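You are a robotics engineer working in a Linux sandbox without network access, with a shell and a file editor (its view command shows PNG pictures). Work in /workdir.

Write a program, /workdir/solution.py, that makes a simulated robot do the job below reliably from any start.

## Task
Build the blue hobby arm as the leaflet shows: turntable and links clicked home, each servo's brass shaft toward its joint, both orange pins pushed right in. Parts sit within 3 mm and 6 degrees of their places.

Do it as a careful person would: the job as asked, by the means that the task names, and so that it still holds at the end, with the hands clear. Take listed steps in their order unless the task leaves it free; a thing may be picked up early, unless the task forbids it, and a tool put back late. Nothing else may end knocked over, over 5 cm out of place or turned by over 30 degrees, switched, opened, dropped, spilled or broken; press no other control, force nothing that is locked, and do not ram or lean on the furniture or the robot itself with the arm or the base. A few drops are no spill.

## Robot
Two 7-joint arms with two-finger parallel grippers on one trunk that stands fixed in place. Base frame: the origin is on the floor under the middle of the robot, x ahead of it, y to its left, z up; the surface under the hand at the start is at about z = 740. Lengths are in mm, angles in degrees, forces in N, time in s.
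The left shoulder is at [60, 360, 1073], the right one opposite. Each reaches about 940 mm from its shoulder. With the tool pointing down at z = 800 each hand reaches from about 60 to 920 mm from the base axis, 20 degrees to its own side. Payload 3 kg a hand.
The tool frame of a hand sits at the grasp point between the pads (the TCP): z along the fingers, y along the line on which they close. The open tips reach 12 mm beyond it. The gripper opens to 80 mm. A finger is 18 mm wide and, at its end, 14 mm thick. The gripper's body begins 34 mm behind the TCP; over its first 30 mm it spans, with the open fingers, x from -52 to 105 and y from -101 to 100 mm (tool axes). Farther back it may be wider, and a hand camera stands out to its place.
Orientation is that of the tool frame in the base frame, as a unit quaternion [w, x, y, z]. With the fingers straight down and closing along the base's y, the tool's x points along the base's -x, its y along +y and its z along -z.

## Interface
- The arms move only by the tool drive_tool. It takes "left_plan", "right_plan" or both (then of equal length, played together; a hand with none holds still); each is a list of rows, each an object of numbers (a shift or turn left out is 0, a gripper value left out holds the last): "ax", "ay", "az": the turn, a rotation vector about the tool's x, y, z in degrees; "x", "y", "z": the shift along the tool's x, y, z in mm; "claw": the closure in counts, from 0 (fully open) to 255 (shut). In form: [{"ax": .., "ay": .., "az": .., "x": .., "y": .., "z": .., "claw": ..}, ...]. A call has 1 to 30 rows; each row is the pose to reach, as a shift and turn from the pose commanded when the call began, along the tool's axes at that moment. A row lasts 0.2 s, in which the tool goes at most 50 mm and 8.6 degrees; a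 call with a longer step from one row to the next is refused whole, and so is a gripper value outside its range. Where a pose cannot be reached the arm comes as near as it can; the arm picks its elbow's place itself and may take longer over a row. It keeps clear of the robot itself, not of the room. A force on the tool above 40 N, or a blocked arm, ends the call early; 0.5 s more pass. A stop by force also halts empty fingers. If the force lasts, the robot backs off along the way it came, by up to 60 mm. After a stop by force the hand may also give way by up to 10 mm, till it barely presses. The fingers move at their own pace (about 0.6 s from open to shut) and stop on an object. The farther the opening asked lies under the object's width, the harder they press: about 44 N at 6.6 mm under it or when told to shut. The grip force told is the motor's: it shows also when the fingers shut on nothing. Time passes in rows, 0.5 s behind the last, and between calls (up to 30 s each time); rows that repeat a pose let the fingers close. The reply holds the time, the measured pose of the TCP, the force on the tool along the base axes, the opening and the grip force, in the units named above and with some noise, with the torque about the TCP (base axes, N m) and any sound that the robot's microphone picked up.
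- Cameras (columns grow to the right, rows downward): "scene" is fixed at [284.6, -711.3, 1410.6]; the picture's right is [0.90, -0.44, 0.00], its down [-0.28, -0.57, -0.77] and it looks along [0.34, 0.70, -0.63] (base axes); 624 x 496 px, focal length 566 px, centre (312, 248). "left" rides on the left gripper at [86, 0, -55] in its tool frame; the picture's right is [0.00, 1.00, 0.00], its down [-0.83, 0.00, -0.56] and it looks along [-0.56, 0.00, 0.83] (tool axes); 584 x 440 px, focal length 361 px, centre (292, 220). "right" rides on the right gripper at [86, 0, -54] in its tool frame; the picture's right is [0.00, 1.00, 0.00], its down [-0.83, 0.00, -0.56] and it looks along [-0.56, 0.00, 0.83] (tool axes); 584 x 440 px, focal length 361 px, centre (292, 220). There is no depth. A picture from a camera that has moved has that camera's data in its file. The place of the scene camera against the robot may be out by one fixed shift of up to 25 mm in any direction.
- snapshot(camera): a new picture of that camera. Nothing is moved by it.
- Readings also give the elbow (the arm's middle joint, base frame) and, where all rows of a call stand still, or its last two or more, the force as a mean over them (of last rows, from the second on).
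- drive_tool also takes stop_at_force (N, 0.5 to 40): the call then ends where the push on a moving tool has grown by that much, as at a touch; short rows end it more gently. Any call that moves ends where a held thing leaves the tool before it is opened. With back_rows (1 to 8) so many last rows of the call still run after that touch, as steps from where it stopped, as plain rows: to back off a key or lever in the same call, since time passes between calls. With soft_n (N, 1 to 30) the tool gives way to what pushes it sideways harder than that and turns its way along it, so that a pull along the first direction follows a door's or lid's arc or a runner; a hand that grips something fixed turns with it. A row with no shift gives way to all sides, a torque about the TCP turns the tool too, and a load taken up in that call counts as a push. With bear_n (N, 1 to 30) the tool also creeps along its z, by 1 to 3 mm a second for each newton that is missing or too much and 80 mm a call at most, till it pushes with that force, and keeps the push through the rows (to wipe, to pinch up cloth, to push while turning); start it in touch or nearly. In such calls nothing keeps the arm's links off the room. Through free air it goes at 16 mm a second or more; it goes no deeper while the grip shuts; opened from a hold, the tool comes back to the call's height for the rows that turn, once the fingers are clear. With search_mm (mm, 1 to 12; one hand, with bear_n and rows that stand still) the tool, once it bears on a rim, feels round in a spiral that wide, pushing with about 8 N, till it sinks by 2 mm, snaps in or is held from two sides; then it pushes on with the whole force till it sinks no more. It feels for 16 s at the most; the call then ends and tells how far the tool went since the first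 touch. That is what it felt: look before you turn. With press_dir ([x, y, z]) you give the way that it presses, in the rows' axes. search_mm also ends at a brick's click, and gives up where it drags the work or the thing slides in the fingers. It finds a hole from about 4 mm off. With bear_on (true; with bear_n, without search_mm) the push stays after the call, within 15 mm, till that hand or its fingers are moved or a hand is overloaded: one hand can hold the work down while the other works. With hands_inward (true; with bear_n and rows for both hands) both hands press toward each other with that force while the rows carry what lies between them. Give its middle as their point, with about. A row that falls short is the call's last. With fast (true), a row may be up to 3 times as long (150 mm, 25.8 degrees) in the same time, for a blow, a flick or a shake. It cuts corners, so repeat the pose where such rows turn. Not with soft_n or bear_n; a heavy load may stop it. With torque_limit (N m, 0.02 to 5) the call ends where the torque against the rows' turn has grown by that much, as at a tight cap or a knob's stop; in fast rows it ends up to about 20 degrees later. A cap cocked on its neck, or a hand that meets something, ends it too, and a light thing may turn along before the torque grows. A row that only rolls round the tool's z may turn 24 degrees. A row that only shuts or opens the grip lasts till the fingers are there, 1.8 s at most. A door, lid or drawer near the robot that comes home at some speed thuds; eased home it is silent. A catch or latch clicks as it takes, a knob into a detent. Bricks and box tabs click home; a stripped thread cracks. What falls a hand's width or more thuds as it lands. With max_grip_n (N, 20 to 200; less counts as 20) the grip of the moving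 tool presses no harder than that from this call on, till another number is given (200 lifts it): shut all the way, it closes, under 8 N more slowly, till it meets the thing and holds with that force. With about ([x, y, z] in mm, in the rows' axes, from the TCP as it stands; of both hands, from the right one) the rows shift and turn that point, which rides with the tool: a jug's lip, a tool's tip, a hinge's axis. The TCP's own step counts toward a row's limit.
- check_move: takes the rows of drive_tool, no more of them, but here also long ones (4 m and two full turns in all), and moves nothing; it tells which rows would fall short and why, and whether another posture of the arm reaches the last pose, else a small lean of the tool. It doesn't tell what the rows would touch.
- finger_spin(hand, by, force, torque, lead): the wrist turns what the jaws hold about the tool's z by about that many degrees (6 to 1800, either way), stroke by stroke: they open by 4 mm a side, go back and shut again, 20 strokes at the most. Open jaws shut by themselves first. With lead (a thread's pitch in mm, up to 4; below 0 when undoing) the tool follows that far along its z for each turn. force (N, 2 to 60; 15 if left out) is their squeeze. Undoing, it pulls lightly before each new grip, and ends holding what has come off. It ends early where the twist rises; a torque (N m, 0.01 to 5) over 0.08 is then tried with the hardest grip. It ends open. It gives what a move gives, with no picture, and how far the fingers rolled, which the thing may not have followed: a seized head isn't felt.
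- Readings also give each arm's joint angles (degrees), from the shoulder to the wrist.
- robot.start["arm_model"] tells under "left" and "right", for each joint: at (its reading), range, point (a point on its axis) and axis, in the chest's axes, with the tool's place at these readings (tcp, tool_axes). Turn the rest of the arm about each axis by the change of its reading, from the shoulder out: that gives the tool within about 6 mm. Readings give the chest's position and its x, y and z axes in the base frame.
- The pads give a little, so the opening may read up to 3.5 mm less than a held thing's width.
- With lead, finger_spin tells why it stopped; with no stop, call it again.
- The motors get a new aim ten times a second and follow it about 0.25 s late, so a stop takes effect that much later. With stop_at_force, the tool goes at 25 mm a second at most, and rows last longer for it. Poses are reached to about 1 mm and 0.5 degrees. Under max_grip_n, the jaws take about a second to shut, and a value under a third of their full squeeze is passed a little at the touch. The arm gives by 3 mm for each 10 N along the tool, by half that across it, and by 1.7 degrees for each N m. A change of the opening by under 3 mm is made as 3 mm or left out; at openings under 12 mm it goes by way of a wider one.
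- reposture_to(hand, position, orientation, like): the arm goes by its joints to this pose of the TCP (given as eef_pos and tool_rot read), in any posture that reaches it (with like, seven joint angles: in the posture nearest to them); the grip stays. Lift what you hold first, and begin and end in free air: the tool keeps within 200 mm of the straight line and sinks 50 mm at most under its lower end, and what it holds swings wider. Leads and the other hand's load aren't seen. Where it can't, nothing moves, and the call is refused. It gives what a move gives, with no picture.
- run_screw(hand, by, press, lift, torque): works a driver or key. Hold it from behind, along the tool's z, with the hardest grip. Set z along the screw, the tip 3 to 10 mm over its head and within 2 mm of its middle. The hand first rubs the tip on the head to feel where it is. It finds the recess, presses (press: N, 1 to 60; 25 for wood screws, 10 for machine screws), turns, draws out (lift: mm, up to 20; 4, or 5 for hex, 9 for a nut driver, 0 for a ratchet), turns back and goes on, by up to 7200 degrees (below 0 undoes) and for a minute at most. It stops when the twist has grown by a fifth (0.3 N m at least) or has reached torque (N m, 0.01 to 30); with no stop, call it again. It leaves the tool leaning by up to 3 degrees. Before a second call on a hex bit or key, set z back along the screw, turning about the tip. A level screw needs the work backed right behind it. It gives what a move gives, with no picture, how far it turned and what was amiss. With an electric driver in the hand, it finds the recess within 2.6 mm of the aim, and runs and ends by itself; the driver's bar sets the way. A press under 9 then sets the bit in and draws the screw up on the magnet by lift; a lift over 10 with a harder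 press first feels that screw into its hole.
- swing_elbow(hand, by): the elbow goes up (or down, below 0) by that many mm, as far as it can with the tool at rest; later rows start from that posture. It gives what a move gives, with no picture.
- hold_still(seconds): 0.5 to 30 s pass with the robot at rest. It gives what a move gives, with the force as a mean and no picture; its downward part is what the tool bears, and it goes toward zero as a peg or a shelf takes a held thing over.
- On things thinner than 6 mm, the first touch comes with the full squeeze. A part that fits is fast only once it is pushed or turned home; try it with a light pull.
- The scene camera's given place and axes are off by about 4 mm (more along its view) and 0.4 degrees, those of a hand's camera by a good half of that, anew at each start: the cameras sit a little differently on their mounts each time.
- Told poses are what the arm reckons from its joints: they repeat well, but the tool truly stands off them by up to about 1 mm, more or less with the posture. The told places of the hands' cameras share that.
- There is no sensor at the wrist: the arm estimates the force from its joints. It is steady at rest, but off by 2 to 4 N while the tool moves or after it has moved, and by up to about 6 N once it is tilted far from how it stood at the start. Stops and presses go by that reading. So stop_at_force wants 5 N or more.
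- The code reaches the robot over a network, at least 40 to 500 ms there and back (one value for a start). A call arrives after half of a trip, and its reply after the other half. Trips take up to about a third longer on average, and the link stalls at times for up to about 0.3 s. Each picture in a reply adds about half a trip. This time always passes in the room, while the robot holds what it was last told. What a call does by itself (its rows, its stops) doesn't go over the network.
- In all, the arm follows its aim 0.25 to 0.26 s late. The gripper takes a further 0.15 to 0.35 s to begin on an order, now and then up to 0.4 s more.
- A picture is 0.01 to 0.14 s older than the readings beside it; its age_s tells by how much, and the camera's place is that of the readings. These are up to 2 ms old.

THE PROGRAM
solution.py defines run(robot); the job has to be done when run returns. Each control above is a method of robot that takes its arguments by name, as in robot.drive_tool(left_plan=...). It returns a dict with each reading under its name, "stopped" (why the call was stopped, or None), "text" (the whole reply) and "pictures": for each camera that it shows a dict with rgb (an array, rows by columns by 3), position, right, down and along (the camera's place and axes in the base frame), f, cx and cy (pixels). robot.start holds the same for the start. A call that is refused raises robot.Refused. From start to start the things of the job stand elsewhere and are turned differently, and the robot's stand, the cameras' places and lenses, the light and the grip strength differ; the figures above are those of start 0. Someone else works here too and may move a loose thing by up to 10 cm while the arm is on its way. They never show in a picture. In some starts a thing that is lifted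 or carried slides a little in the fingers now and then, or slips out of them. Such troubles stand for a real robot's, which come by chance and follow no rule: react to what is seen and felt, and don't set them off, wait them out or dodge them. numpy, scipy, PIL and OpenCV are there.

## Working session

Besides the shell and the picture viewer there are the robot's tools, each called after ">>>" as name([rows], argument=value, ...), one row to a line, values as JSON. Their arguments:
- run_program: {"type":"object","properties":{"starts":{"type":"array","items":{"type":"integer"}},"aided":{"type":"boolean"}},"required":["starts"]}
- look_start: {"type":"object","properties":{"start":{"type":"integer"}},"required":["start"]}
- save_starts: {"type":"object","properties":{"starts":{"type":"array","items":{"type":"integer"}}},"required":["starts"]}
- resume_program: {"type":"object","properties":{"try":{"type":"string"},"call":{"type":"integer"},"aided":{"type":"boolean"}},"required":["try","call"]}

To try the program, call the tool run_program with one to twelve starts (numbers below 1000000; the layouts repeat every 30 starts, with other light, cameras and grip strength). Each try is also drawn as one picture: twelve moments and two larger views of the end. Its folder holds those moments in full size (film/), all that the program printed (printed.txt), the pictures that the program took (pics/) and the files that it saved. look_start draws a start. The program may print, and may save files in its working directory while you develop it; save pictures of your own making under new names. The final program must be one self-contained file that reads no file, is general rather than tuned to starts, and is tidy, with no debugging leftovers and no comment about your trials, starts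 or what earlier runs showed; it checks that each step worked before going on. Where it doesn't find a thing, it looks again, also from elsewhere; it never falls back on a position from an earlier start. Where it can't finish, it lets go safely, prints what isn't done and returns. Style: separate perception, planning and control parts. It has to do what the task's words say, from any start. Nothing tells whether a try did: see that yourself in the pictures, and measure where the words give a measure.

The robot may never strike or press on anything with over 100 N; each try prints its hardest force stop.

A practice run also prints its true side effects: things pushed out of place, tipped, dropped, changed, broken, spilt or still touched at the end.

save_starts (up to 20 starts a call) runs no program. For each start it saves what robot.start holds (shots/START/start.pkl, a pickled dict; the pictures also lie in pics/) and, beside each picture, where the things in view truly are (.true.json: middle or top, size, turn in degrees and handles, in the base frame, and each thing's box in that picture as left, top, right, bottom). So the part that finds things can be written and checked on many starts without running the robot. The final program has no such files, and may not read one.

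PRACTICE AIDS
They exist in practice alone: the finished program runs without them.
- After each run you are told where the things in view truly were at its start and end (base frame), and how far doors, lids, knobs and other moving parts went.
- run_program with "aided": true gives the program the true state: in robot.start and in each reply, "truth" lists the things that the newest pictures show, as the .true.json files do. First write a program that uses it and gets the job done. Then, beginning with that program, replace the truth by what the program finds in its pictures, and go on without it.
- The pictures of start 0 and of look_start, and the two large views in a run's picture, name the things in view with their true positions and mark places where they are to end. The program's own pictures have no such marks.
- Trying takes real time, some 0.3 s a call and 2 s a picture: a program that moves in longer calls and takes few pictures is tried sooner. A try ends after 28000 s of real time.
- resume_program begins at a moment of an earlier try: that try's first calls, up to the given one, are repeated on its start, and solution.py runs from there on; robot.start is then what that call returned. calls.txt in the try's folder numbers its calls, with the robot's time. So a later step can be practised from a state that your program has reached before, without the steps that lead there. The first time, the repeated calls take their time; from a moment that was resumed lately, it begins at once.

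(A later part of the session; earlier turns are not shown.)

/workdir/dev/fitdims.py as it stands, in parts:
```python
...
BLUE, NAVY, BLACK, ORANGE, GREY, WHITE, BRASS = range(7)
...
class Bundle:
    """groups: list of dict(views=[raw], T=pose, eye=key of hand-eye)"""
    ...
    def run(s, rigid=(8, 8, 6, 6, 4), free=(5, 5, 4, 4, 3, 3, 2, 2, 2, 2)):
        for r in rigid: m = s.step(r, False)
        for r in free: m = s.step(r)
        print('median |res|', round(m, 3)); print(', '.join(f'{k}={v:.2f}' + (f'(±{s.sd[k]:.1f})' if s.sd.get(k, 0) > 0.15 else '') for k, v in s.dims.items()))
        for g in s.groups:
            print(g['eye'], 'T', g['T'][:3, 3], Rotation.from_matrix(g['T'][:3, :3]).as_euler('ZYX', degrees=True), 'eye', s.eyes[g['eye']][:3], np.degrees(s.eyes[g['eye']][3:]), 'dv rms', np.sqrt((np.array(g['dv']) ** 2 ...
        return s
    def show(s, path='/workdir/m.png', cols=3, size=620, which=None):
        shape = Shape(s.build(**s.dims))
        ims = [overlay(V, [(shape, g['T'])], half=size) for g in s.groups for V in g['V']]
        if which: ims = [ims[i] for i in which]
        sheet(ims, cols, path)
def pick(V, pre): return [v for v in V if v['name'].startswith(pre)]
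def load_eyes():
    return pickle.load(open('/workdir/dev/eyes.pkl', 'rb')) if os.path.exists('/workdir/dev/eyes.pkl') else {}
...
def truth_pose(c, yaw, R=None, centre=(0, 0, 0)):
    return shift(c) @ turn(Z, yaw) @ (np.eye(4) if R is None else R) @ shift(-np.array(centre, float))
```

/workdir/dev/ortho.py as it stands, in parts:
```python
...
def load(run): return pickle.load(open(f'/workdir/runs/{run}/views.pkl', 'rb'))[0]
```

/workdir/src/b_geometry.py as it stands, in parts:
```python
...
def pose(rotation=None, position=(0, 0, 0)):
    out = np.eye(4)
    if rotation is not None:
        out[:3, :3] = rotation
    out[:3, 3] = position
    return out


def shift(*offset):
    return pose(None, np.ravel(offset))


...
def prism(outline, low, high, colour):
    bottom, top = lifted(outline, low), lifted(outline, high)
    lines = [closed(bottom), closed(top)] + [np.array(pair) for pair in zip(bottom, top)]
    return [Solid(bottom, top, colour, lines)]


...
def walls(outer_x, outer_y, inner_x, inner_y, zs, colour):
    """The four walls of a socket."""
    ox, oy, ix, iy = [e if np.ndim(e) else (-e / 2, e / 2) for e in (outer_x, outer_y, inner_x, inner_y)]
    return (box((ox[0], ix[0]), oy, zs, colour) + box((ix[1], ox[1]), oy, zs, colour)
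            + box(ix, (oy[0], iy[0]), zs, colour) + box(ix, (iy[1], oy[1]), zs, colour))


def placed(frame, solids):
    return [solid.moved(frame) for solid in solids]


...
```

```bash
cd /workdir && cat dev/lib1.py dev/common.py dev/sheet.py dev/ortho.py
```

```text
import math, pickle
import numpy as np
from scipy.spatial.transform import Rotation as Rot

DOWN = np.array([[-1.0, 0, 0], [0, 1, 0], [0, 0, -1]])

def rot(axis, deg):
    axis = np.asarray(axis, float)
    return Rot.from_rotvec(axis / np.linalg.norm(axis) * math.radians(deg)).as_matrix()

def pose(R=None, p=(0, 0, 0)):
    T = np.eye(4)
    if R is not None: T[:3, :3] = R
    T[:3, 3] = p
    return T

def inv(T):
    out = np.zeros_like(T)
    Rt = np.swapaxes(T[..., :3, :3], -1, -2)
    out[..., :3, :3] = Rt
    out[..., :3, 3] = -(Rt @ T[..., :3, 3:])[..., 0]
    out[..., 3, 3] = 1
    return out

def quat_to_R(q):
    return Rot.from_quat([q[1], q[2], q[3], q[0]]).as_matrix()

def R_to_quat(R):
    q = Rot.from_matrix(R).as_quat()
    return [float(q[3]), float(q[0]), float(q[1]), float(q[2])]

class Chain:
    def __init__(self, start, hand):
        m = start['arm_model'][hand]
        chest = np.array(start['chest position'])
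        self.q0 = np.radians(m['at'])
        self.lo, self.hi = np.radians(m['range']).T
        self.points = np.array(m['point']) + chest
        self.axes = np.array(m['axis']); self.axes /= np.linalg.norm(self.axes, axis=1)[:, None]
        self.T0 = pose(Rot.from_matrix(np.array(m['tool_axes']).T).as_matrix(), np.array(m['tcp']) + chest)
        self.K = np.array([[[0, -a[2], a[1]], [a[2], 0, -a[0]], [-a[1], a[0], 0]] for a in self.axes])
        self.K2 = self.K @ self.K
    def fk(self, q):
        q = np.atleast_2d(q); n = len(q)
        d = q - self.q0
        R = np.broadcast_to(np.eye(3), (n, 3, 3)); t = np.zeros((n, 3))
        pts = np.empty((n, 7, 3)); axs = np.empty((n, 7, 3))
        for i in range(7):
            pts[:, i] = R @ self.points[i] + t; axs[:, i] = R @ self.axes[i]
            Ri = np.eye(3) + np.sin(d[:, i])[:, None, None] * self.K[i] + (1 - np.cos(d[:, i]))[:, None, None] * self.K2[i]
            R = R @ Ri
            t = pts[:, i] - R @ self.points[i]
        T = np.zeros((n, 4, 4)); T[:, 3, 3] = 1
        T[:, :3, :3] = R @ self.T0[:3, :3]; T[:, :3, 3] = R @ self.T0[:3, 3] + t
        return T, pts, axs
    def ik(self, goals, q, iters=60, margin=3):
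        goals = goals.reshape(-1, 4, 4)
        q = np.broadcast_to(q, (len(goals), 7)).copy()
        lo, hi = self.lo + np.radians(margin), self.hi - np.radians(margin)
        mid, half = (lo + hi) / 2, (hi - lo) / 2
        for it in range(iters):
            T, pts, axs = self.fk(q)
            ep = (goals[:, :3, 3] - T[:, :3, 3]) / 300
            er = Rot.from_matrix(goals[:, :3, :3] @ np.swapaxes(T[:, :3, :3], 1, 2)).as_rotvec()
            e = np.concatenate([ep, er], 1)
            e *= np.minimum(1, 0.4 / (np.linalg.norm(e, axis=1, keepdims=True) + 1e-9))
            J = np.concatenate([np.cross(axs, T[:, None, :3, 3] - pts) / 300, axs], 2).transpose(0, 2, 1)
            u = (q - mid) / half
            pull = -0.15 * u ** 5; pull[:, 2] -= 0.05 * q[:, 2]
            if it > iters - 8: pull *= 0
            A = J @ J.transpose(0, 2, 1) + 1e-3 * np.eye(6)
            dq = pull + (J.transpose(0, 2, 1) @ np.linalg.solve(A, e[..., None] - J @ pull[..., None]))[..., 0]
            q = np.clip(q + dq, lo, hi)
        T = self.fk(q)[0]
        ep = np.linalg.norm(goals[:, :3, 3] - T[:, :3, 3], axis=1)
        er = Rot.from_matrix(goals[:, :3, :3] @ np.swapaxes(T[:, :3, :3], 1, 2)).magnitude()
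        return q, (ep < 1) & (er < 0.01)

CAM = pose(np.array([[0, 1, 0], [-0.827, 0, -0.562], [-0.562, 0, 0.827]]).T, [85.7, 0, -55])

def look_pose(target, az, el, dist):
    """Tool pose whose camera looks at target, heading az, looking down by el."""
    a, e = math.radians(az), math.radians(el)
    along = np.array([math.cos(a) * math.cos(e), math.sin(a) * math.cos(e), -math.sin(e)])
    right = np.array([-math.sin(a), math.cos(a), 0])
    C = pose(np.array([right, np.cross(along, right), along]).T, np.array(target) - along * dist)
    T = C @ inv(CAM)
    T[:3, :3] = Rot.from_matrix(T[:3, :3]).as_matrix()
    return T

class Bot:
    def __init__(s, robot):
        s.r = robot; s.last = robot.start; s.n = 0; s.log = []; s.views = []
        s.chain = {h: Chain(robot.start, h) for h in ('left', 'right')} if 'arm_model' in robot.start else None
    def T(s, h):
        return pose(quat_to_R(s.last[h + '_tool_rot']), s.last[h + '_eef_pos'])
    def q(s, h):
        return np.radians(s.last[h + '_joint angles'])
    def rows(s, h, Ts, claw=None):
        Ti = inv(s.T(h)); rows = []
        for T in Ts:
            D = Ti @ T
            row = dict(zip(('x', 'y', 'z', 'ax', 'ay', 'az'), map(float, np.r_[D[:3, 3], Rot.from_matrix(D[:3, :3]).as_rotvec(degrees=True)])))
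            if claw is not None: row['claw'] = claw
            rows.append(row)
        return rows
    def follow(s, h, way, claw=None, step=45, **kw):
        Ts = []; A = s.T(h)
        for B in way:
            rv = Rot.from_matrix(A[:3, :3].T @ B[:3, :3]).as_rotvec()
            n = max(1, math.ceil(max(np.linalg.norm(B[:3, 3] - A[:3, 3]) / step, np.degrees(np.linalg.norm(rv)) / 7.5)))
            Ts += [pose(A[:3, :3] @ Rot.from_rotvec(rv * i / n).as_matrix(), A[:3, 3] + (B[:3, 3] - A[:3, 3]) * i / n) for i in range(1, n + 1)]
            A = B
        for i in range(0, len(Ts), 20):
            s.last = s.r.drive_tool(**{h + '_plan': s.rows(h, Ts[i:i + 20], claw)}, **kw)
            s.log.append({k: v for k, v in s.last.items() if k not in ('pictures',)})
            short = [l for l in s.last['text'].split('\n') if 'reach' in l or 'short' in l or 'sound' in l or 'hear' in l]
            if short or s.last['stopped']:
                print(h, 'STOP', s.last['stopped'], short)
                return False
        return True
    def grip(s, h, claw, **kw):
        s.last = s.r.drive_tool(**{h + '_plan': [{'claw': claw}]}, **kw)
        print(h, 'grip', s.last[h + '_grip_width'], s.last[h + '_grasp_force'])
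    def snap(s, cam, name=None):
        r = s.r.snapshot(camera=cam)
        v = dict(r['pictures'][cam]); v.update(cam=cam, name=name, truth=r.get('truth'), T={h: s.T(h) for h in ('left', 'right')}, width={h: s.last[h + '_grip_width'] for h in ('left', 'right')})
        s.views.append(v)
        return v
    def save(s):
        pickle.dump((s.views, s.log), open('views.pkl', 'wb'))
    def goto(s, h, T, zsafe=900):
        """Up, across by joints, down."""
        ch = s.chain[h]
        A = s.T(h)
        A2 = A.copy(); A2[2, 3] = max(A[2, 3], zsafe); B2 = T.copy(); B2[2, 3] = max(T[2, 3], zsafe)
        seeds = np.repeat(ch.q0[None], 5, 0); seeds[:, 6] = np.radians([-180, -110, -40, 30, 100])
        seeds = np.vstack([s.q(h), seeds])
        qs, ok = ch.ik(np.repeat(T[None], 6, 0), seeds)
        q2, ok2 = ch.ik(np.repeat(B2[None], 6, 0), qs)
        ok &= ok2
        if not ok.any(): return False
        qa = ch.ik(A2, s.q(h))[0][0]
        cost = np.abs(q2 - qa).sum(1) + 1e3 * ~ok
        qb = q2[cost.argmin()]
        n = max(2, int(np.degrees(np.abs(qb - qa).max()) / 10))
        mid = ch.fk(qa + (qb - qa) * np.linspace(0, 1, n + 1)[1:-1, None])[0]
        lin = np.linspace(A2[:3, 3], B2[:3, 3], n + 1)[1:-1]
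        mid[:, :3, 3] = lin
        return s.follow(h, [A2, *mid, B2, T])
import sys, glob, pickle, os, time
sys.path.insert(0, '/workdir/dev')
from sheet import sheet, label
import numpy as np
np.set_printoptions(precision=2, suppress=True, linewidth=200)
def load_src(g, upto='z'):
    for f in sorted(glob.glob('/workdir/src/*.py')):
        if os.path.basename(f)[0] <= upto:
            exec(compile(open(f).read(), f, 'exec'), g)
import pickle, sys, numpy as np, cv2
from PIL import Image
def sheet(ims, cols, path):
    h = max(i.shape[0] for i in ims); w = max(i.shape[1] for i in ims)
    rows = (len(ims) + cols - 1) // cols
    out = np.zeros((rows * h, cols * w, 3), np.uint8)
    for k, im in enumerate(ims):
        out[k // cols * h:k // cols * h + im.shape[0], k % cols * w:k % cols * w + im.shape[1]] = im
    Image.fromarray(out).save(path)
def label(im, t):
    im = np.ascontiguousarray(im); cv2.putText(im, str(t), (4, 16), 0, 0.55, (0, 0, 0), 3); cv2.putText(im, str(t), (4, 16), 0, 0.55, (255, 255, 0), 1); return im
if __name__ == '__main__':
    views = pickle.load(open(sys.argv[1] + '/views.pkl', 'rb'))[0]
    pre = sys.argv[2].split(','); half = int(sys.argv[3]); cols = int(sys.argv[4]) if len(sys.argv) > 4 else 4
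    ims = []
    for k, v in enumerate(views):
        if any(v['name'].startswith(p) for p in pre):
            im = v['rgb'][max(0, 220 - half):220 + half, max(0, 292 - half):292 + half][::-1, ::-1]
            sc = (1900 // cols) / im.shape[1]
            im = (255 * (im / 255.) ** 0.75).astype(np.uint8)
            ims.append(label(cv2.resize(im, None, fx=sc, fy=sc, interpolation=cv2.INTER_CUBIC), f"{k} {v['name']}"))
    sheet(ims, cols, sys.argv[5] if len(sys.argv) > 5 else '/workdir/m.png')
from common import *
load_src(globals(), 'b')
def cam_of(v):
    return pose(np.array([v['right'], v['down'], v['along']]).T, v['position'])
def ortho(v, C, frame, xs, ys, sc=8, gamma=0.75, grid=5):
    """picture rectified onto the xy plane of frame"""
    u = np.arange(xs[0], xs[1], 1 / sc); w = np.arange(ys[1], ys[0], -1 / sc)
    P = np.stack(list(np.meshgrid(u, w)) + [np.zeros((len(w), len(u)))], -1).reshape(-1, 3)
    Q = apply(inverse(C) @ frame, P)
    px = (Q[:, :2] / Q[:, 2:] * v['f'] + [v['cx'] - .5, v['cy'] - .5]).reshape(len(w), len(u), 2).astype(np.float32)
    im = cv2.remap(v['rgb'], px, None, cv2.INTER_CUBIC)
    im = (255 * (im / 255.) ** gamma).astype(np.uint8)
    o = im.copy()
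    for x in range(int(np.ceil(xs[0] / grid)) * grid, int(xs[1]) + 1, grid):
        c = int(round((x - xs[0]) * sc)); cv2.line(o, (c, 0), (c, o.shape[0]), (255, 255, 255) if x % (2 * grid) else (255, 255, 0), 1)
    for y in range(int(np.ceil(ys[0] / grid)) * grid, int(ys[1]) + 1, grid):
        c = int(round((ys[1] - y) * sc)); cv2.line(o, (0, c), (o.shape[1], c), (255, 255, 255) if y % (2 * grid) else (255, 255, 0), 1)
    im = cv2.addWeighted(im, 0.75, o, 0.25, 0)
    for x in range(int(np.ceil(xs[0] / 10)) * 10, int(xs[1]) + 1, 10):
        cv2.putText(im, str(x), (int((x - xs[0]) * sc) - 8, im.shape[0] - 4), 0, 0.4, (255, 255, 0), 1)
    for y in range(int(np.ceil(ys[0] / 10)) * 10, int(ys[1]) + 1, 10):
        cv2.putText(im, str(y), (2, int((ys[1] - y) * sc) + 4), 0, 0.4, (255, 255, 0), 1)
    return im
def load(run): return pickle.load(open(f'/workdir/runs/{run}/views.pkl', 'rb'))[0]
```

```bash
cd /workdir && cat dev/fitdims.py dev/f_base.py; cat solution.py | tail -60
```

```text
from ortho import *
exec(open('/workdir/src/d_view.py').read())
BLUE, NAVY, BLACK, ORANGE, GREY, WHITE, BRASS = range(7)
def visible(shape, eye, pts):
    d = unit(pts - eye)
    return shape.hits(eye, pts - 0.35 * d, 0.04)[0] >= 1
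def overlay(view, items, sc=3, half=None, gamma=0.75):
    allp = []
    for shape, T in items:
        eye = apply(inverse(T), view.eye[None])[0]
        p, t = [np.vstack(x) for x in zip(shape.creases, shape.contours(eye))]
        ok = visible(shape, eye, p)
        allp.append(view.project(apply(T, p[ok]))[0])
    px = np.vstack(allp); px = px[view.covers(px)]
    lo = np.maximum(px.min(0).astype(int) - 10, 0); hi = px.max(0).astype(int) + 10
    im = view.rgb[lo[1]:hi[1], lo[0]:hi[0]]
    if half: sc = half / max(im.shape[:2])
    im = cv2.resize((255 * (im / 255.) ** gamma).astype(np.uint8), None, fx=sc, fy=sc, interpolation=cv2.INTER_CUBIC)
    for q in px:
        q = (q - lo + .5) * sc - .5
        cv2.circle(im, (int(q[0] * 8), int(q[1] * 8)), 6, (255, 0, 0), -1, cv2.LINE_AA, 3)
    return np.ascontiguousarray(im[::-1, ::-1])

class Bundle:
    """groups: list of dict(views=[raw], T=pose, eye=key of hand-eye)"""
    def __init__(s, build, dims, groups, eyes, fixed=(), view_sigma=(0.4, 0.1), eye_free=True, dim_sigma=2.0, others=None):
        s.build, s.dims, s.groups, s.eyes, s.fixed = build, dict(dims), groups, eyes, fixed
        s.d0 = dict(dims); s.view_sigma = view_sigma; s.eye_free = eye_free; s.dim_sigma = dim_sigma
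        for g in groups:
            g['V'] = [View(v['rgb'], cam_of(v), v['f'], (v['cx'], v['cy'])) for v in g['views']]
            g.setdefault('dv', [np.zeros(6) for v in g['views']])
            eyes.setdefault(g['eye'], np.zeros(6))
        s.update()
    def update(s):
        for g in s.groups:
            for V, v, dv in zip(g['V'], g['views'], g['dv']):
                e = s.eyes[g['eye']] + dv
                V.camera = cam_of(v) @ pose(Rotation.from_rotvec(e[3:]).as_matrix(), e[:3])
    def step(s, reach, free_dims=True):
        names = [k for k in s.dims if k not in s.fixed] if free_dims else []
        shape = Shape(s.build(**s.dims)); marks = shape.crease_marks
        alt = [Shape(s.build(**{**s.dims, k: s.dims[k] + 0.01})) for k in names]
        ek = sorted({g['eye'] for g in s.groups})
        nv = sum(len(g['V']) for g in s.groups)
        N = len(names) + 6 * len(s.groups) + 6 * len(ek) + 6 * nv
        H = np.zeros((N, N)); b = np.zeros(N)
        o_g = len(names); o_e = o_g + 6 * len(s.groups); o_v = o_e + 6 * len(ek); iv = 0
        res = []
        dcre = [(a.on_segments(*marks)[0] - shape.creases[0]) / 0.01 for a in alt]
        for gi, g in enumerate(s.groups):
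            T = g['T']
            for V, dv in zip(g['V'], g['dv']):
                eye = apply(inverse(T), V.eye[None])[0]
                cp, ct = shape.contours(eye)
                p = np.vstack([shape.creases[0], cp]); t = np.vstack([shape.creases[1], ct])
                dp = []
                for a, dc in zip(alt, dcre):
                    c2 = a.contours(eye)[0]
                    dp.append(np.vstack([dc, (c2 - cp) / 0.01 if len(c2) == len(cp) else cp * 0]))
                ok = visible(shape, eye, p)
                P = apply(T, p); px, nrm, gain = V.across(P, t @ T[:3, :3].T)
                ok &= V.covers(px, 8)
                if not g.get('nomask'): ok &= ~((px[:, 1] > 305) & (np.abs(px[:, 0] - 292) > 110))
                for oshape, oT in g.get('others', []):
                    ok &= oshape.hits(apply(inverse(oT), V.eye[None])[0], apply(inverse(oT), P))[0] >= 1
                P, px, nrm, gain = P[ok], px[ok], nrm[ok], gain[ok]
                off, con = V.edges_near(px, nrm, reach)
                w = np.clip((con - 2) / 10, 0, 1) / (1 + (off / (0.3 * reach)) ** 2) / 0.6 ** 2 / 3
                res.append(off[con > 6])
                J = np.zeros((len(P), N))
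                gl = gain @ T[:3, :3]
                for k in range(len(names)): J[:, k] = (gl * dp[k][ok]).sum(1)
                J[:, o_g + 6 * gi:o_g + 6 * gi + 6] = np.hstack([gain, np.cross(P - T[:3, 3], gain)])
                Jc = -np.hstack([gain @ V.camera[:3, :3], np.cross(P - V.eye, gain) @ V.camera[:3, :3]])
                e = o_e + 6 * ek.index(g['eye'])
                J[:, e:e + 6] = Jc; J[:, o_v + 6 * iv:o_v + 6 * iv + 6] = Jc
                H += J.T @ (J * w[:, None]); b += J.T @ (w * off)
                pr = np.r_[[1 / s.view_sigma[0] ** 2] * 3, [1 / np.radians(s.view_sigma[1]) ** 2] * 3]
                sl = slice(o_v + 6 * iv, o_v + 6 * iv + 6); H[sl, sl] += np.diag(pr); b[sl] -= pr * dv
                iv += 1
            sl = slice(o_g + 6 * gi, o_g + 6 * gi + 6)
            pr = np.r_[[1e-2] * 3, [10] * 3]
            if g.get('flat'): pr[2] = 1e6; pr[3:5] = 1e9
            H[sl, sl] += np.diag(pr)
        for k, n in enumerate(names):
            H[k, k] += 1 / s.dim_sigma ** 2; b[k] -= (s.dims[n] - s.d0[n]) / s.dim_sigma ** 2
        for k, key in enumerate(ek):
            sl = slice(o_e + 6 * k, o_e + 6 * k + 6)
            pr = np.r_[[1 / 2. ** 2] * 3, [1 / np.radians(0.3) ** 2] * 3]
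            if s.eye_free: H[sl, sl] += np.diag(pr); b[sl] -= pr * s.eyes[key]
            else: H[sl, sl] += np.diag(pr) * 1e8
        x = np.linalg.solve(H, b); s.sd = dict(zip(names, np.sqrt(np.diag(np.linalg.inv(H)))))
        for k, n in enumerate(names): s.dims[n] += x[k]
        iv = 0
        for gi, g in enumerate(s.groups):
            g['T'] = nudged(g['T'], x[o_g + 6 * gi:o_g + 6 * gi + 6], g['T'][:3, 3])
            for dv in g['dv']:
                dv += x[o_v + 6 * iv:o_v + 6 * iv + 6]; iv += 1
        for k, key in enumerate(ek): s.eyes[key] = s.eyes[key] + x[o_e + 6 * k:o_e + 6 * k + 6]
        s.update()
        return np.median(np.abs(np.concatenate(res)))
    def run(s, rigid=(8, 8, 6, 6, 4), free=(5, 5, 4, 4, 3, 3, 2, 2, 2, 2)):
        for r in rigid: m = s.step(r, False)
        for r in free: m = s.step(r)
        print('median |res|', round(m, 3)); print(', '.join(f'{k}={v:.2f}' + (f'(±{s.sd[k]:.1f})' if s.sd.get(k, 0) > 0.15 else '') for k, v in s.dims.items()))
        for g in s.groups:
            print(g['eye'], 'T', g['T'][:3, 3], Rotation.from_matrix(g['T'][:3, :3]).as_euler('ZYX', degrees=True), 'eye', s.eyes[g['eye']][:3], np.degrees(s.eyes[g['eye']][3:]), 'dv rms', np.sqrt((np.array(g['dv']) ** 2).mean(0)) * [1, 1, 1, 57, 57, 57])
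        return s
    def show(s, path='/workdir/m.png', cols=3, size=620, which=None):
        shape = Shape(s.build(**s.dims))
        ims = [overlay(V, [(shape, g['T'])], half=size) for g in s.groups for V in g['V']]
        if which: ims = [ims[i] for i in which]
        sheet(ims, cols, path)
def pick(V, pre): return [v for v in V if v['name'].startswith(pre)]
def load_eyes():
    return pickle.load(open('/workdir/dev/eyes.pkl', 'rb')) if os.path.exists('/workdir/dev/eyes.pkl') else {}
def save_eyes(e): pickle.dump(e, open('/workdir/dev/eyes.pkl', 'wb'))
def truth_pose(c, yaw, R=None, centre=(0, 0, 0)):
    return shift(c) @ turn(Z, yaw) @ (np.eye(4) if R is None else R) @ shift(-np.array(centre, float))
from fitdims import *
def base(R, h, ri, ro, hr, p0, p1, pw, ph, l0, lh, sx, sr, sh):
    s = rod(R, 0, h, BLUE, sides=32) + tube(ri, ro, h, hr, BLUE)
    for a in (45, 135, 225, 315):
        s += placed(turn(Z, a), box((p0, p1), pw, (h, ph), BLUE) + box((l0, p1), pw, (ph, lh), BLUE))
    for x in (-sx, sx): s += placed(shift(x, 0, 0), rod(sr, h, sh, GREY, sides=8))
    return s
d = dict(R=48, h=4, ri=15, ro=18, hr=11, p0=23.7, p1=34.2, pw=12, ph=20, l0=30.5, lh=24, sx=40, sr=4, sh=6.5)
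eyes = {}
groups = []
for s in (25, 27, 0, 3, 9, 14, 22, 29):
    V = load(f'008_start{s}')
    import json
    fs = [t for c in ('scene','right','left') for t in json.load(open(f'/workdir/shots/{s}/pics/000_{c}.true.json'))['things'] if t['name'] == 'finger stand'][0]['centre']
    for h in ('right', 'left'):
        groups.append(dict(views=pick(V, 'cal' + h), T=truth_pose([fs[0] + 55, fs[1] + 270, 740], -90), eye=f'{s}{h}'))
B = Bundle(base, d, groups[:6], eyes, view_sigma=(0.3, 0.07)).run(rigid=(10, 10, 8, 6, 4))
B = Bundle(base, B.dims, groups[6:], eyes, view_sigma=(0.3, 0.07)).run(rigid=(10, 10, 8, 6, 4, 3, 2, 2), free=())  if False else B
B2 = Bundle(base, B.dims, groups[6:], eyes, fixed=list(d), view_sigma=(0.3, 0.07)).run(rigid=(10, 10, 8, 6, 4), free=(3, 2, 2))
save_eyes(eyes)
for g in groups[:2]:
    for v, dv in zip(g['views'], g['dv']): print(v['name'], dv * [1,1,1,57,57,57])
        Ts = []; A = s.T(h)
        for B in way:
            rv = Rot.from_matrix(A[:3, :3].T @ B[:3, :3]).as_rotvec()
            n = max(1, math.ceil(max(np.linalg.norm(B[:3, 3] - A[:3, 3]) / step, np.degrees(np.linalg.norm(rv)) / 7.5)))
            Ts += [pose(A[:3, :3] @ Rot.from_rotvec(rv * i / n).as_matrix(), A[:3, 3] + (B[:3, 3] - A[:3, 3]) * i / n) for i in range(1, n + 1)]
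            A = B
        for i in range(0, len(Ts), 20):
            s.last = s.r.drive_tool(**{h + '_plan': s.rows(h, Ts[i:i + 20], claw)}, **kw)
            s.log.append({k: v for k, v in s.last.items() if k not in ('pictures',)})
            short = [l for l in s.last['text'].split('\n') if 'reach' in l or 'short' in l or 'sound' in l or 'hear' in l]
            if short or s.last['stopped']:
                print(h, 'STOP', s.last['stopped'], short)
                return False
        return True
    def grip(s, h, claw, **kw):
        s.last = s.r.drive_tool(**{h + '_plan': [{'claw': claw}]}, **kw)
        print(h, 'grip', s.last[h + '_grip_width'], s.last[h + '_grasp_force'])
    def snap(s, cam, name=None):
        r = s.r.snapshot(camera=cam)
        v = dict(r['pictures'][cam]); v.update(cam=cam, name=name, truth=r.get('truth'), T={h: s.T(h) for h in ('left', 'right')}, width={h: s.last[h + '_grip_width'] for h in ('left', 'right')})
        s.views.append(v)
        return v
    def save(s):
        pickle.dump((s.views, s.log), open('views.pkl', 'wb'))
    def goto(s, h, T, zsafe=900):
        """Up, across by joints, down."""
        ch = s.chain[h]
        A = s.T(h)
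        A2 = A.copy(); A2[2, 3] = max(A[2, 3], zsafe); B2 = T.copy(); B2[2, 3] = max(T[2, 3], zsafe)
        seeds = np.repeat(ch.q0[None], 5, 0); seeds[:, 6] = np.radians([-180, -110, -40, 30, 100])
        seeds = np.vstack([s.q(h), seeds])
        qs, ok = ch.ik(np.repeat(T[None], 6, 0), seeds)
        q2, ok2 = ch.ik(np.repeat(B2[None], 6, 0), qs)
        ok &= ok2
        if not ok.any(): return False
        qa = ch.ik(A2, s.q(h))[0][0]
        cost = np.abs(q2 - qa).sum(1) + 1e3 * ~ok
        qb = q2[cost.argmin()]
        n = max(2, int(np.degrees(np.abs(qb - qa).max()) / 10))
        mid = ch.fk(qa + (qb - qa) * np.linspace(0, 1, n + 1)[1:-1, None])[0]
        lin = np.linspace(A2[:3, 3], B2[:3, 3], n + 1)[1:-1]
        mid[:, :3, 3] = lin
        return s.follow(h, [A2, *mid, B2, T])

def run(robot):
    b = Bot(robot)
    truth = {t['name']: t for t in robot.start['truth']}
    c = np.array(truth['finger stand']['centre']) + [55, 270, 5]
    b.goto('left', pose(DOWN, [400, 450, 1050]))
    for h, sg in (('right', 1), ('left', -1)):
        for az, el, d in [(0, 56, 300), (0, 56, 150), (0, 30, 170), (0, 35, 300), (45, 75, 260), (90, 56, 150), (90, 40, 280), (140, 56, 240), (140, 56, 160), (-60, 56, 160), (-90, 56, 260), (-45, 45, 210)]:
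            if b.goto(h, look_pose(c, sg * az, el, d), 900): b.snap(h, f'cal{h}_{az}_{el}_{d}')
            else: print('skip', h, az, el)
        b.goto(h, look_pose(c + [-150, -200 * sg, 0], 0, 56, 300), 900)
        b.snap(h, f'own{h}_0')
        for claw in (80, 160, 215, 255):
            b.grip(h, claw); b.snap(h, f'own{h}_{claw}')
        b.grip(h, 0); b.snap(h, f'own{h}_0b')
        b.goto(h, pose(DOWN, [400, -450 * sg, 1050]))
    b.save()
```

```bash
cd /workdir && python3 - <<'E'
import sys; sys.path.insert(0,'dev')
from ortho import *
for r in ['006_start25','007_start25','007_start29','007_start27']:
    V=load(r); print(r,[ (i,v['name'],v['cam'][0]) for i,v in enumerate(V)])
E
ls runs/003_start3 runs/004_start0 runs/005_start26; python3 dev/sheet.py runs/006_start25 turn 150 4 m.png
```

```text
006_start25 [(0, 'base_-135_60', 'r'), (1, 'base_-90_45', 'r'), (2, 'base_-45_56', 'r'), (3, 'base_0_35', 'r'), (4, 'base_45_56', 'r'), (5, 'base_90_45', 'r'), (6, 'base_135_60', 'r'), (7, 'palm_-135_60', 'r'), (8, 'palm_-90_45', 'r'), (9, 'palm_-45_56', 'r'), (10, 'palm_0_35', 'r'), (11, 'palm_0_85', 'r'), (12, 'palm_45_56', 'r'), (13, 'palm_90_45', 'r'), (14, 'palm_135_60', 'r'), (15, 'finger_-135_60', 'r'), (16, 'finger_-90_45', 'r'), (17, 'finger_-45_56', 'r'), (18, 'finger_0_35', 'r'), (19, 'finger_0_85', 'r'), (20, 'finger_45_56', 'r'), (21, 'finger_90_45', 'r'), (22, 'finger_135_60', 'r'), (23, 'pin_-135_60', 'r'), (24, 'pin_-90_45', 'r'), (25, 'pin_-45_56', 'r'), (26, 'pin_0_35', 'r'), (27, 'pin_0_85', 'r'), (28, 'pin_45_56', 'r'), (29, 'pin_90_45', 'r'), (30, 'pin_135_60', 'r'), (31, 'motor_-135_60', 'r'), (32, 'motor_-90_45', 'r'), (33, 'motor_-45_56', 'r'), (34, 'motor_0_35', 'r'), (35, 'motor_0_85', 'r'), (36, 'motor_45_56', 'r'), (37, 'motor_90_45', 'r'),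 (38, 'motor_135_60', 'r'), (39, 'turntable_-135_60', 'l'), (40, 'turntable_-90_45', 'l'), (41, 'turntable_-45_56', 'l'), (42, 'turntable_0_30', 'l'), (43, 'turntable_0_85', 'l'), (44, 'turntable_45_56', 'l'), (45, 'turntable_90_45', 'l'), (46, 'turntable_135_60', 'l'), (47, 'ring_-135_60', 'l'), (48, 'ring_-90_45', 'l'), (49, 'ring_-45_56', 'l'), (50, 'ring_0_30', 'l'), (51, 'ring_0_85', 'l'), (52, 'ring_45_56', 'l'), (53, 'ring_90_45', 'l'), (54, 'ring_135_60', 'l'), (55, 'small_-135_60', 'l'), (56, 'small_-90_45', 'l'), (57, 'small_-45_56', 'l'), (58, 'small_0_30', 'l'), (59, 'small_0_85', 'l'), (60, 'small_45_56', 'l'), (61, 'small_90_45', 'l'), (62, 'small_135_60', 'l')]
007_start25 [(0, 'upper_-60_45', 'r'), (1, 'upper_0_20', 'r'), (2, 'upper_0_45', 'r'), (3, 'upper_40_30', 'r'), (4, 'upper_90_40', 'r'), (5, 'upper_90_65', 'r'), (6, 'upper_110_56', 'r'), (7, 'upperlow_0_25', 'r'), (8, 'upperlow_30_30', 'r'), (9, 'fore_0_30', 'r'), (10, 'fore_0_60', 'r'), (11, 'fore_45_45', 'r'), (12, 'fore_90_45', 'r'), (13, 'fore_120_60', 'r'), (14, 'fore_70_75', 'r'), (15, 'stand_0_40', 'r'), (16, 'stand_0_70', 'r'), (17, 'stand_90_50', 'r'), (18, 'fstand_0_40', 'r'), (19, 'fstand_0_80', 'r'), (20, 'fstand_90_50', 'r'), (21, 'fstand_-90_50', 'r'), (22, 'upper_-90_35', 'l'), (23, 'upper_-45_25', 'l'), (24, 'large_-135_56', 'l'), (25, 'large_-90_45', 'l'), (26, 'large_-45_56', 'l'), (27, 'large_0_35', 'l'), (28, 'large_30_45', 'l'), (29, 'hand_0', 'l'), (30, 'hand_1', 'l'), (31, 'hand_2', 'l'), (32, 'hand_3', 'l'), (33, 'hand_4', 'l'), (34, 'hand_5', 'l'), (35, 'tips_0', 'l'), (36, 'tips_1c', 'l'), (37, 'own_1c', 'r'), (38, 'tips_2', 'l'), (39, 'tips_2c', 'l'), (40, 'own_2c', 'r')]
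007_start29 [(0, 'lyupper_-135_60', 'r'), (1, 'lyupper_-90_50', 'r'), (2, 'lyupper_-45_56', 'r'), (3, 'lyupper_0_30', 'r'), (4, 'lyupper_0_56', 'r'), (5, 'lyupper_0_80', 'r'), (6, 'lyupper_45_56', 'r'), (7, 'lyupper_90_45', 'r'), (8, 'lyupper_135_60', 'r'), (9, 'lyfore_-135_60', 'r'), (10, 'lyfore_-90_50', 'r'), (11, 'lyfore_-45_56', 'r'), (12, 'lyfore_0_30', 'r'), (13, 'lyfore_0_56', 'r'), (14, 'lyfore_45_56', 'r'), (15, 'lyfore_90_45', 'r'), (16, 'lyfore_135_60', 'r'), (17, 'lylarge_-135_60', 'r'), (18, 'lylarge_-90_50', 'r'), (19, 'lylarge_-45_56', 'r'), (20, 'lylarge_0_30', 'r'), (21, 'lylarge_0_56', 'r'), (22, 'lylarge_45_56', 'r'), (23, 'lylarge_90_45', 'r'), (24, 'lylarge_135_60', 'r')]
007_start27 [(0, 'lyupper_-135_60', 'r'), (1, 'lyupper_-90_50', 'r'), (2, 'lyupper_-45_56', 'r'), (3, 'lyupper_0_30', 'r'), (4, 'lyupper_0_56', 'r'), (5, 'lyupper_45_56', 'r'), (6, 'lyupper_90_45', 'r'), (7, 'lyupper_135_60', 'r'), (8, 'lyfore_-135_60', 'r'), (9, 'lyfore_-90_50', 'r'), (10, 'lyfore_-45_56', 'r'), (11, 'lyfore_0_30', 'r'), (12, 'lyfore_0_56', 'r'), (13, 'lyfore_0_80', 'r'), (14, 'lyfore_45_56', 'r'), (15, 'lyfore_90_45', 'r'), (16, 'lyfore_135_60', 'r'), (17, 'lylarge_-135_60', 'r'), (18, 'lylarge_0_30', 'r'), (19, 'lylarge_90_45', 'r')]
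runs/003_start3:
pics

runs/004_start0:
calls.txt
film
film.png
pics
printed.txt
snap_all.pkl
snap_leaf00.pkl
snap_leaf01.pkl
snap_leaf02.pkl
snap_leaf03.pkl
snap_leaf10.pkl
snap_leaf11.pkl
snap_leaf12.pkl
snap_leaf13.pkl
snap_leaf20.pkl
snap_leaf21.pkl
snap_leaf22.pkl
snap_leaf23.pkl
solution.py

runs/005_start26:
calls.txt
film
film.png
pics
printed.txt
snap_leaf0_-160.pkl
snap_leaf0_-80.pkl
snap_leaf0_0.pkl
snap_leaf0_160.pkl
snap_leaf0_80.pkl
snap_leaf1_-160.pkl
snap_leaf1_-80.pkl
snap_leaf1_0.pkl
snap_leaf1_160.pkl
snap_leaf1_80.pkl
snap_leaf2_-160.pkl
snap_leaf2_-80.pkl
snap_leaf2_0.pkl
snap_leaf2_160.pkl
snap_leaf2_80.pkl
solution.py
```

View /workdir/m.png

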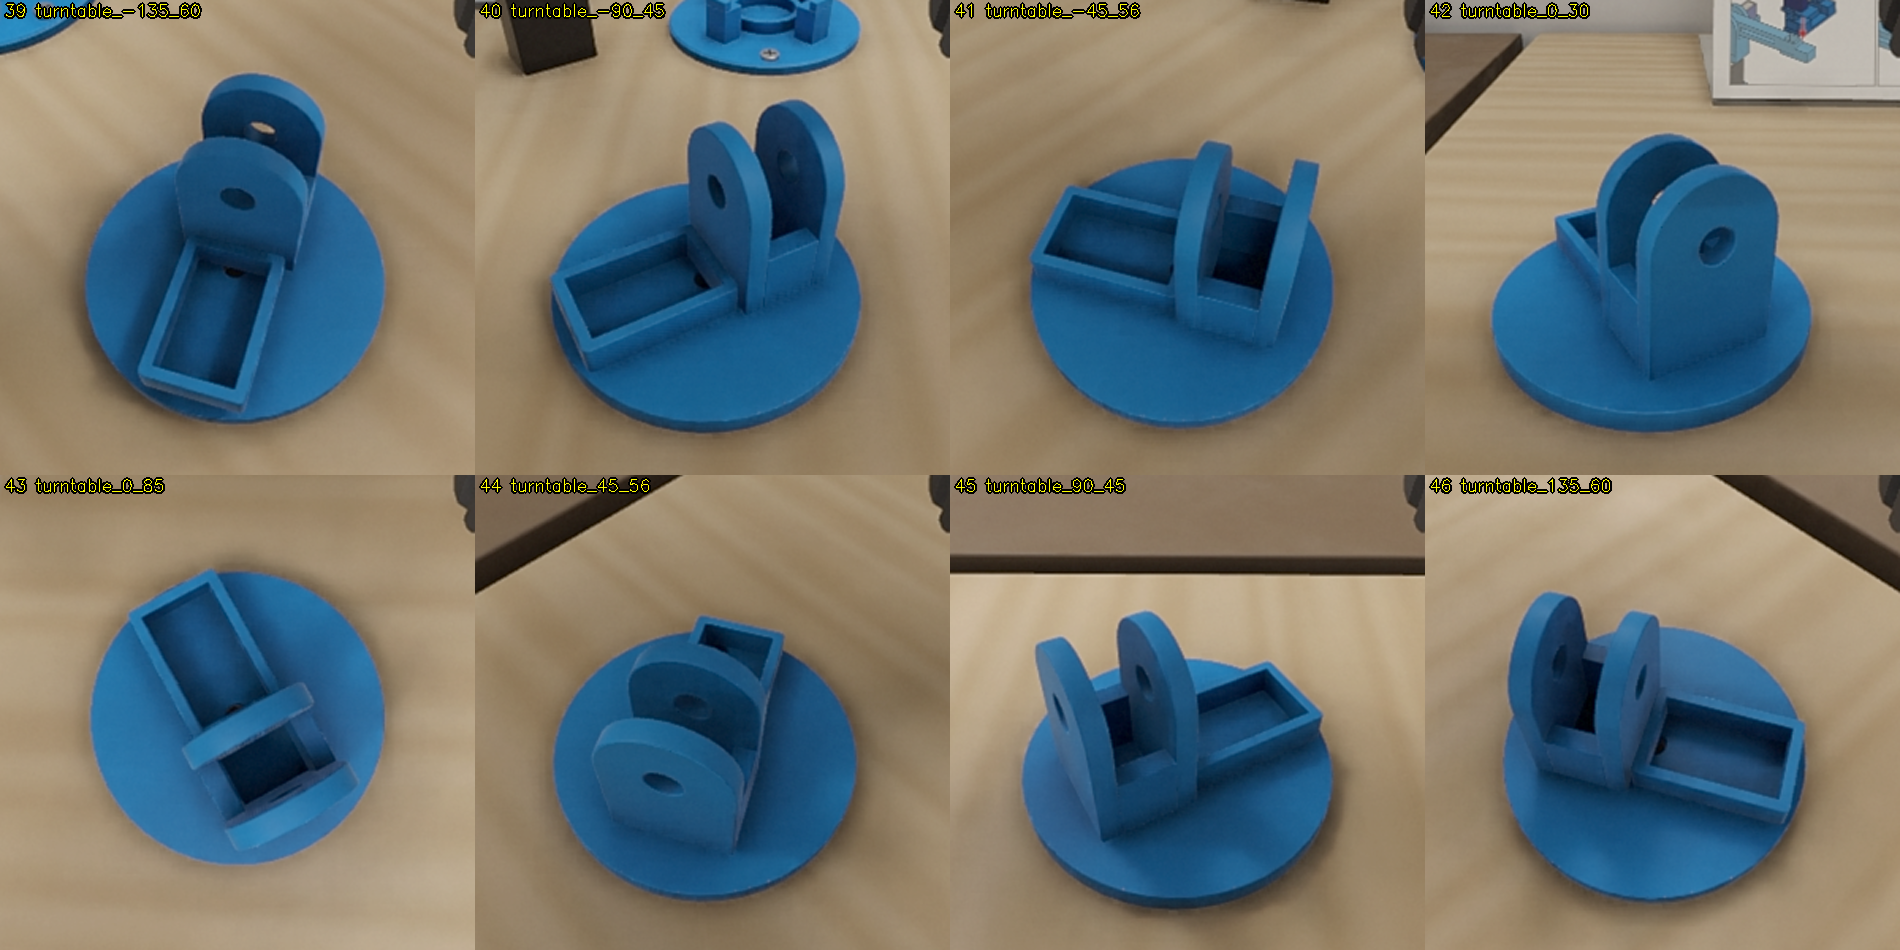

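```bash
cd /workdir && cat > dev/f_turn.py <<'E'
from fitdims import *
def arch(w, z0, zc, n=12):
    a = np.linspace(0, np.pi, n + 1)
    return np.vstack([[[-w / 2, z0], [w / 2, z0]], np.stack([w / 2 * np.cos(a), zc + w / 2 * np.sin(a)], 1)])
UPRIGHT = pose(np.array([X, Z, -Y]).T)   # outline (x, z), extruded along -y
def plate(outline, ys, colour, smooth=False):
    s = prism(outline, -max(ys), -min(ys), colour)
    if smooth: s[0].lines = s[0].lines[:4]
    return placed(UPRIGHT, s)
def turntable(R, h, cw, zc, y0, y1, y2, y3, sw, sh, pw, pi, p1, p2, p3, ph):
    s = rod(R, 0, h, BLUE, sides=32)
    s += plate(arch(cw, h, zc), (y0, y1), BLUE, True) + plate(arch(cw, h, zc), (y2, y3), BLUE, True)
    s += box((sw / 2, cw / 2), (y1, y2), (h, sh), BLUE) + box((-sw / 2, -cw / 2), (y1, y2), (h, sh), BLUE)
    s += walls(pw, (y3, p3), pi, (p1, p2), (h, ph), BLUE)
    return s
d = dict(R=42, h=6, cw=34, zc=35, y0=-25, y1=-19, y2=-5, y3=1, sw=20, sh=22, pw=26, pi=21, p1=3, p2=38, p3=40.5, ph=14)
if __name__ == '__main__':
    eyes = load_eyes()
    V = load('006_start25')
    B = Bundle(turntable, d, [dict(views=pick(V, 'turn'), T=truth_pose([646, 182, 740], -61), eye='25left')], eyes, eye_free=False, dim_sigma=3)
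    if len(sys.argv) > 1: B.run()
    B.show(cols=4, size=470)
E
python3 dev/f_turn.py 1
```

```text
median |res| 0.184
R=41.70, h=5.15, cw=31.70, zc=35.41, y0=-23.17, y1=-17.33, y2=-2.96, y3=2.00, sw=20.91(±0.2), sh=23.56(±0.2), pw=26.84, pi=20.88, p1=3.24, p2=38.24, p3=38.22, ph=14.15
25left T [645.46 182.14 740.44] [-61.29  -0.05   0.24] eye [-1.85 -1.14  6.36] [-0.06  0.02 -0.03] dv rms [0.15 0.08 0.13 0.02 0.02 0.03]
```

View /workdir/m.png

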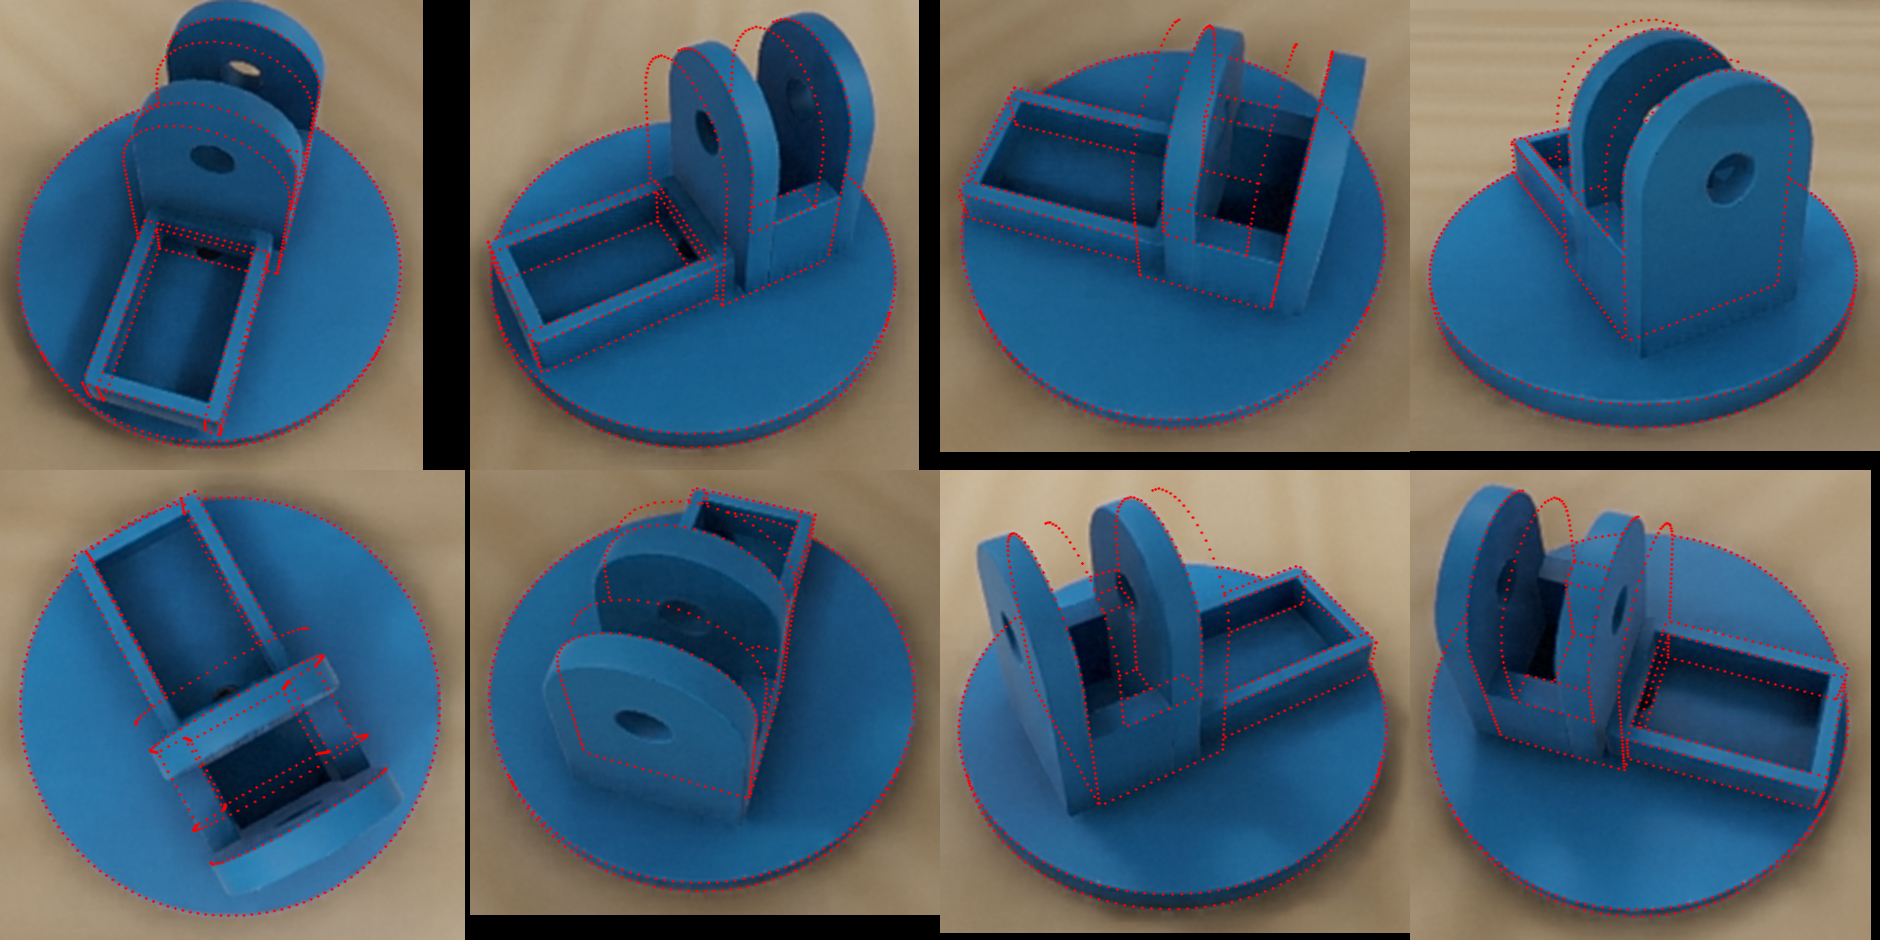

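```bash
cd /workdir && cat > dev/f_turn.py <<'E'
from fitdims import *
def arch(w, z0, zc, n=12):
    a = np.linspace(0, np.pi, n + 1)
    return np.vstack([[[-w / 2, z0], [w / 2, z0]], np.stack([w / 2 * np.cos(a), zc + w / 2 * np.sin(a)], 1)])
UPRIGHT = pose(np.array([X, Z, -Y]).T)   # outline (x, z), extruded along -y
def plate(outline, ys, colour, smooth=False):
    s = prism(outline, -max(ys), -min(ys), colour)
    if smooth: s[0].lines = s[0].lines[:4]
    return placed(UPRIGHT, s)
def bore(x, z, r, ys):
    s = rod(r, -max(ys) - 0.02, -min(ys) + 0.02, BLACK, sides=12)
    s[0].barrels = []
    return placed(shift(x, 0, z) @ UPRIGHT, s)
def turntable(R, h, cw, zc, y0, y1, y2, y3, sw, sh, pw, pi, p1, p2, p3, ph, zh, rh):
    s = rod(R, 0, h, BLUE, sides=32)
    s += plate(arch(cw, h, zc), (y0, y1), BLUE, True) + plate(arch(cw, h, zc), (y2, y3), BLUE, True)
    s += bore(0, zh, rh, (y0, y1)) + bore(0, zh, rh, (y2, y3))
    s += box((sw / 2, cw / 2), (y1, y2), (h, sh), BLUE) + box((-sw / 2, -cw / 2), (y1, y2), (h, sh), BLUE)
    s += walls(pw, (y3, p3), pi, (p1, p2), (h, ph), BLUE)
    return s
d = dict(R=42, h=6, cw=32, zc=36, y0=-29, y1=-23, y2=-8.5, y3=-3, sw=21, sh=23.5, pw=26.8, pi=21, p1=0, p2=35.3, p3=38.3, ph=14, zh=36, rh=4.3)
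if __name__ == '__main__':
    eyes = load_eyes()
    V = load('006_start25')
    B = Bundle(turntable, d, [dict(views=pick(V, 'turn'), T=truth_pose([645.5, 182, 740], -61.3), eye='25left')], eyes, eye_free=False, dim_sigma=3)
    if len(sys.argv) > 1: B.run()
    B.show(cols=4, size=470)
E
python3 dev/f_turn.py 1
```

```text
median |res| 0.199
R=41.70, h=5.17, cw=31.46, zc=35.40, y0=-28.69, y1=-23.25, y2=-8.43, y3=-2.96, sw=20.70, sh=23.41, pw=26.84, pi=20.92, p1=0.42, p2=35.34, p3=38.24, ph=14.20, zh=35.57, rh=4.33
25left T [645.43 182.14 740.42] [-61.28  -0.     0.18] eye [-1.85 -1.14  6.36] [-0.06  0.02 -0.03] dv rms [0.18 0.1  0.13 0.02 0.03 0.02]
```

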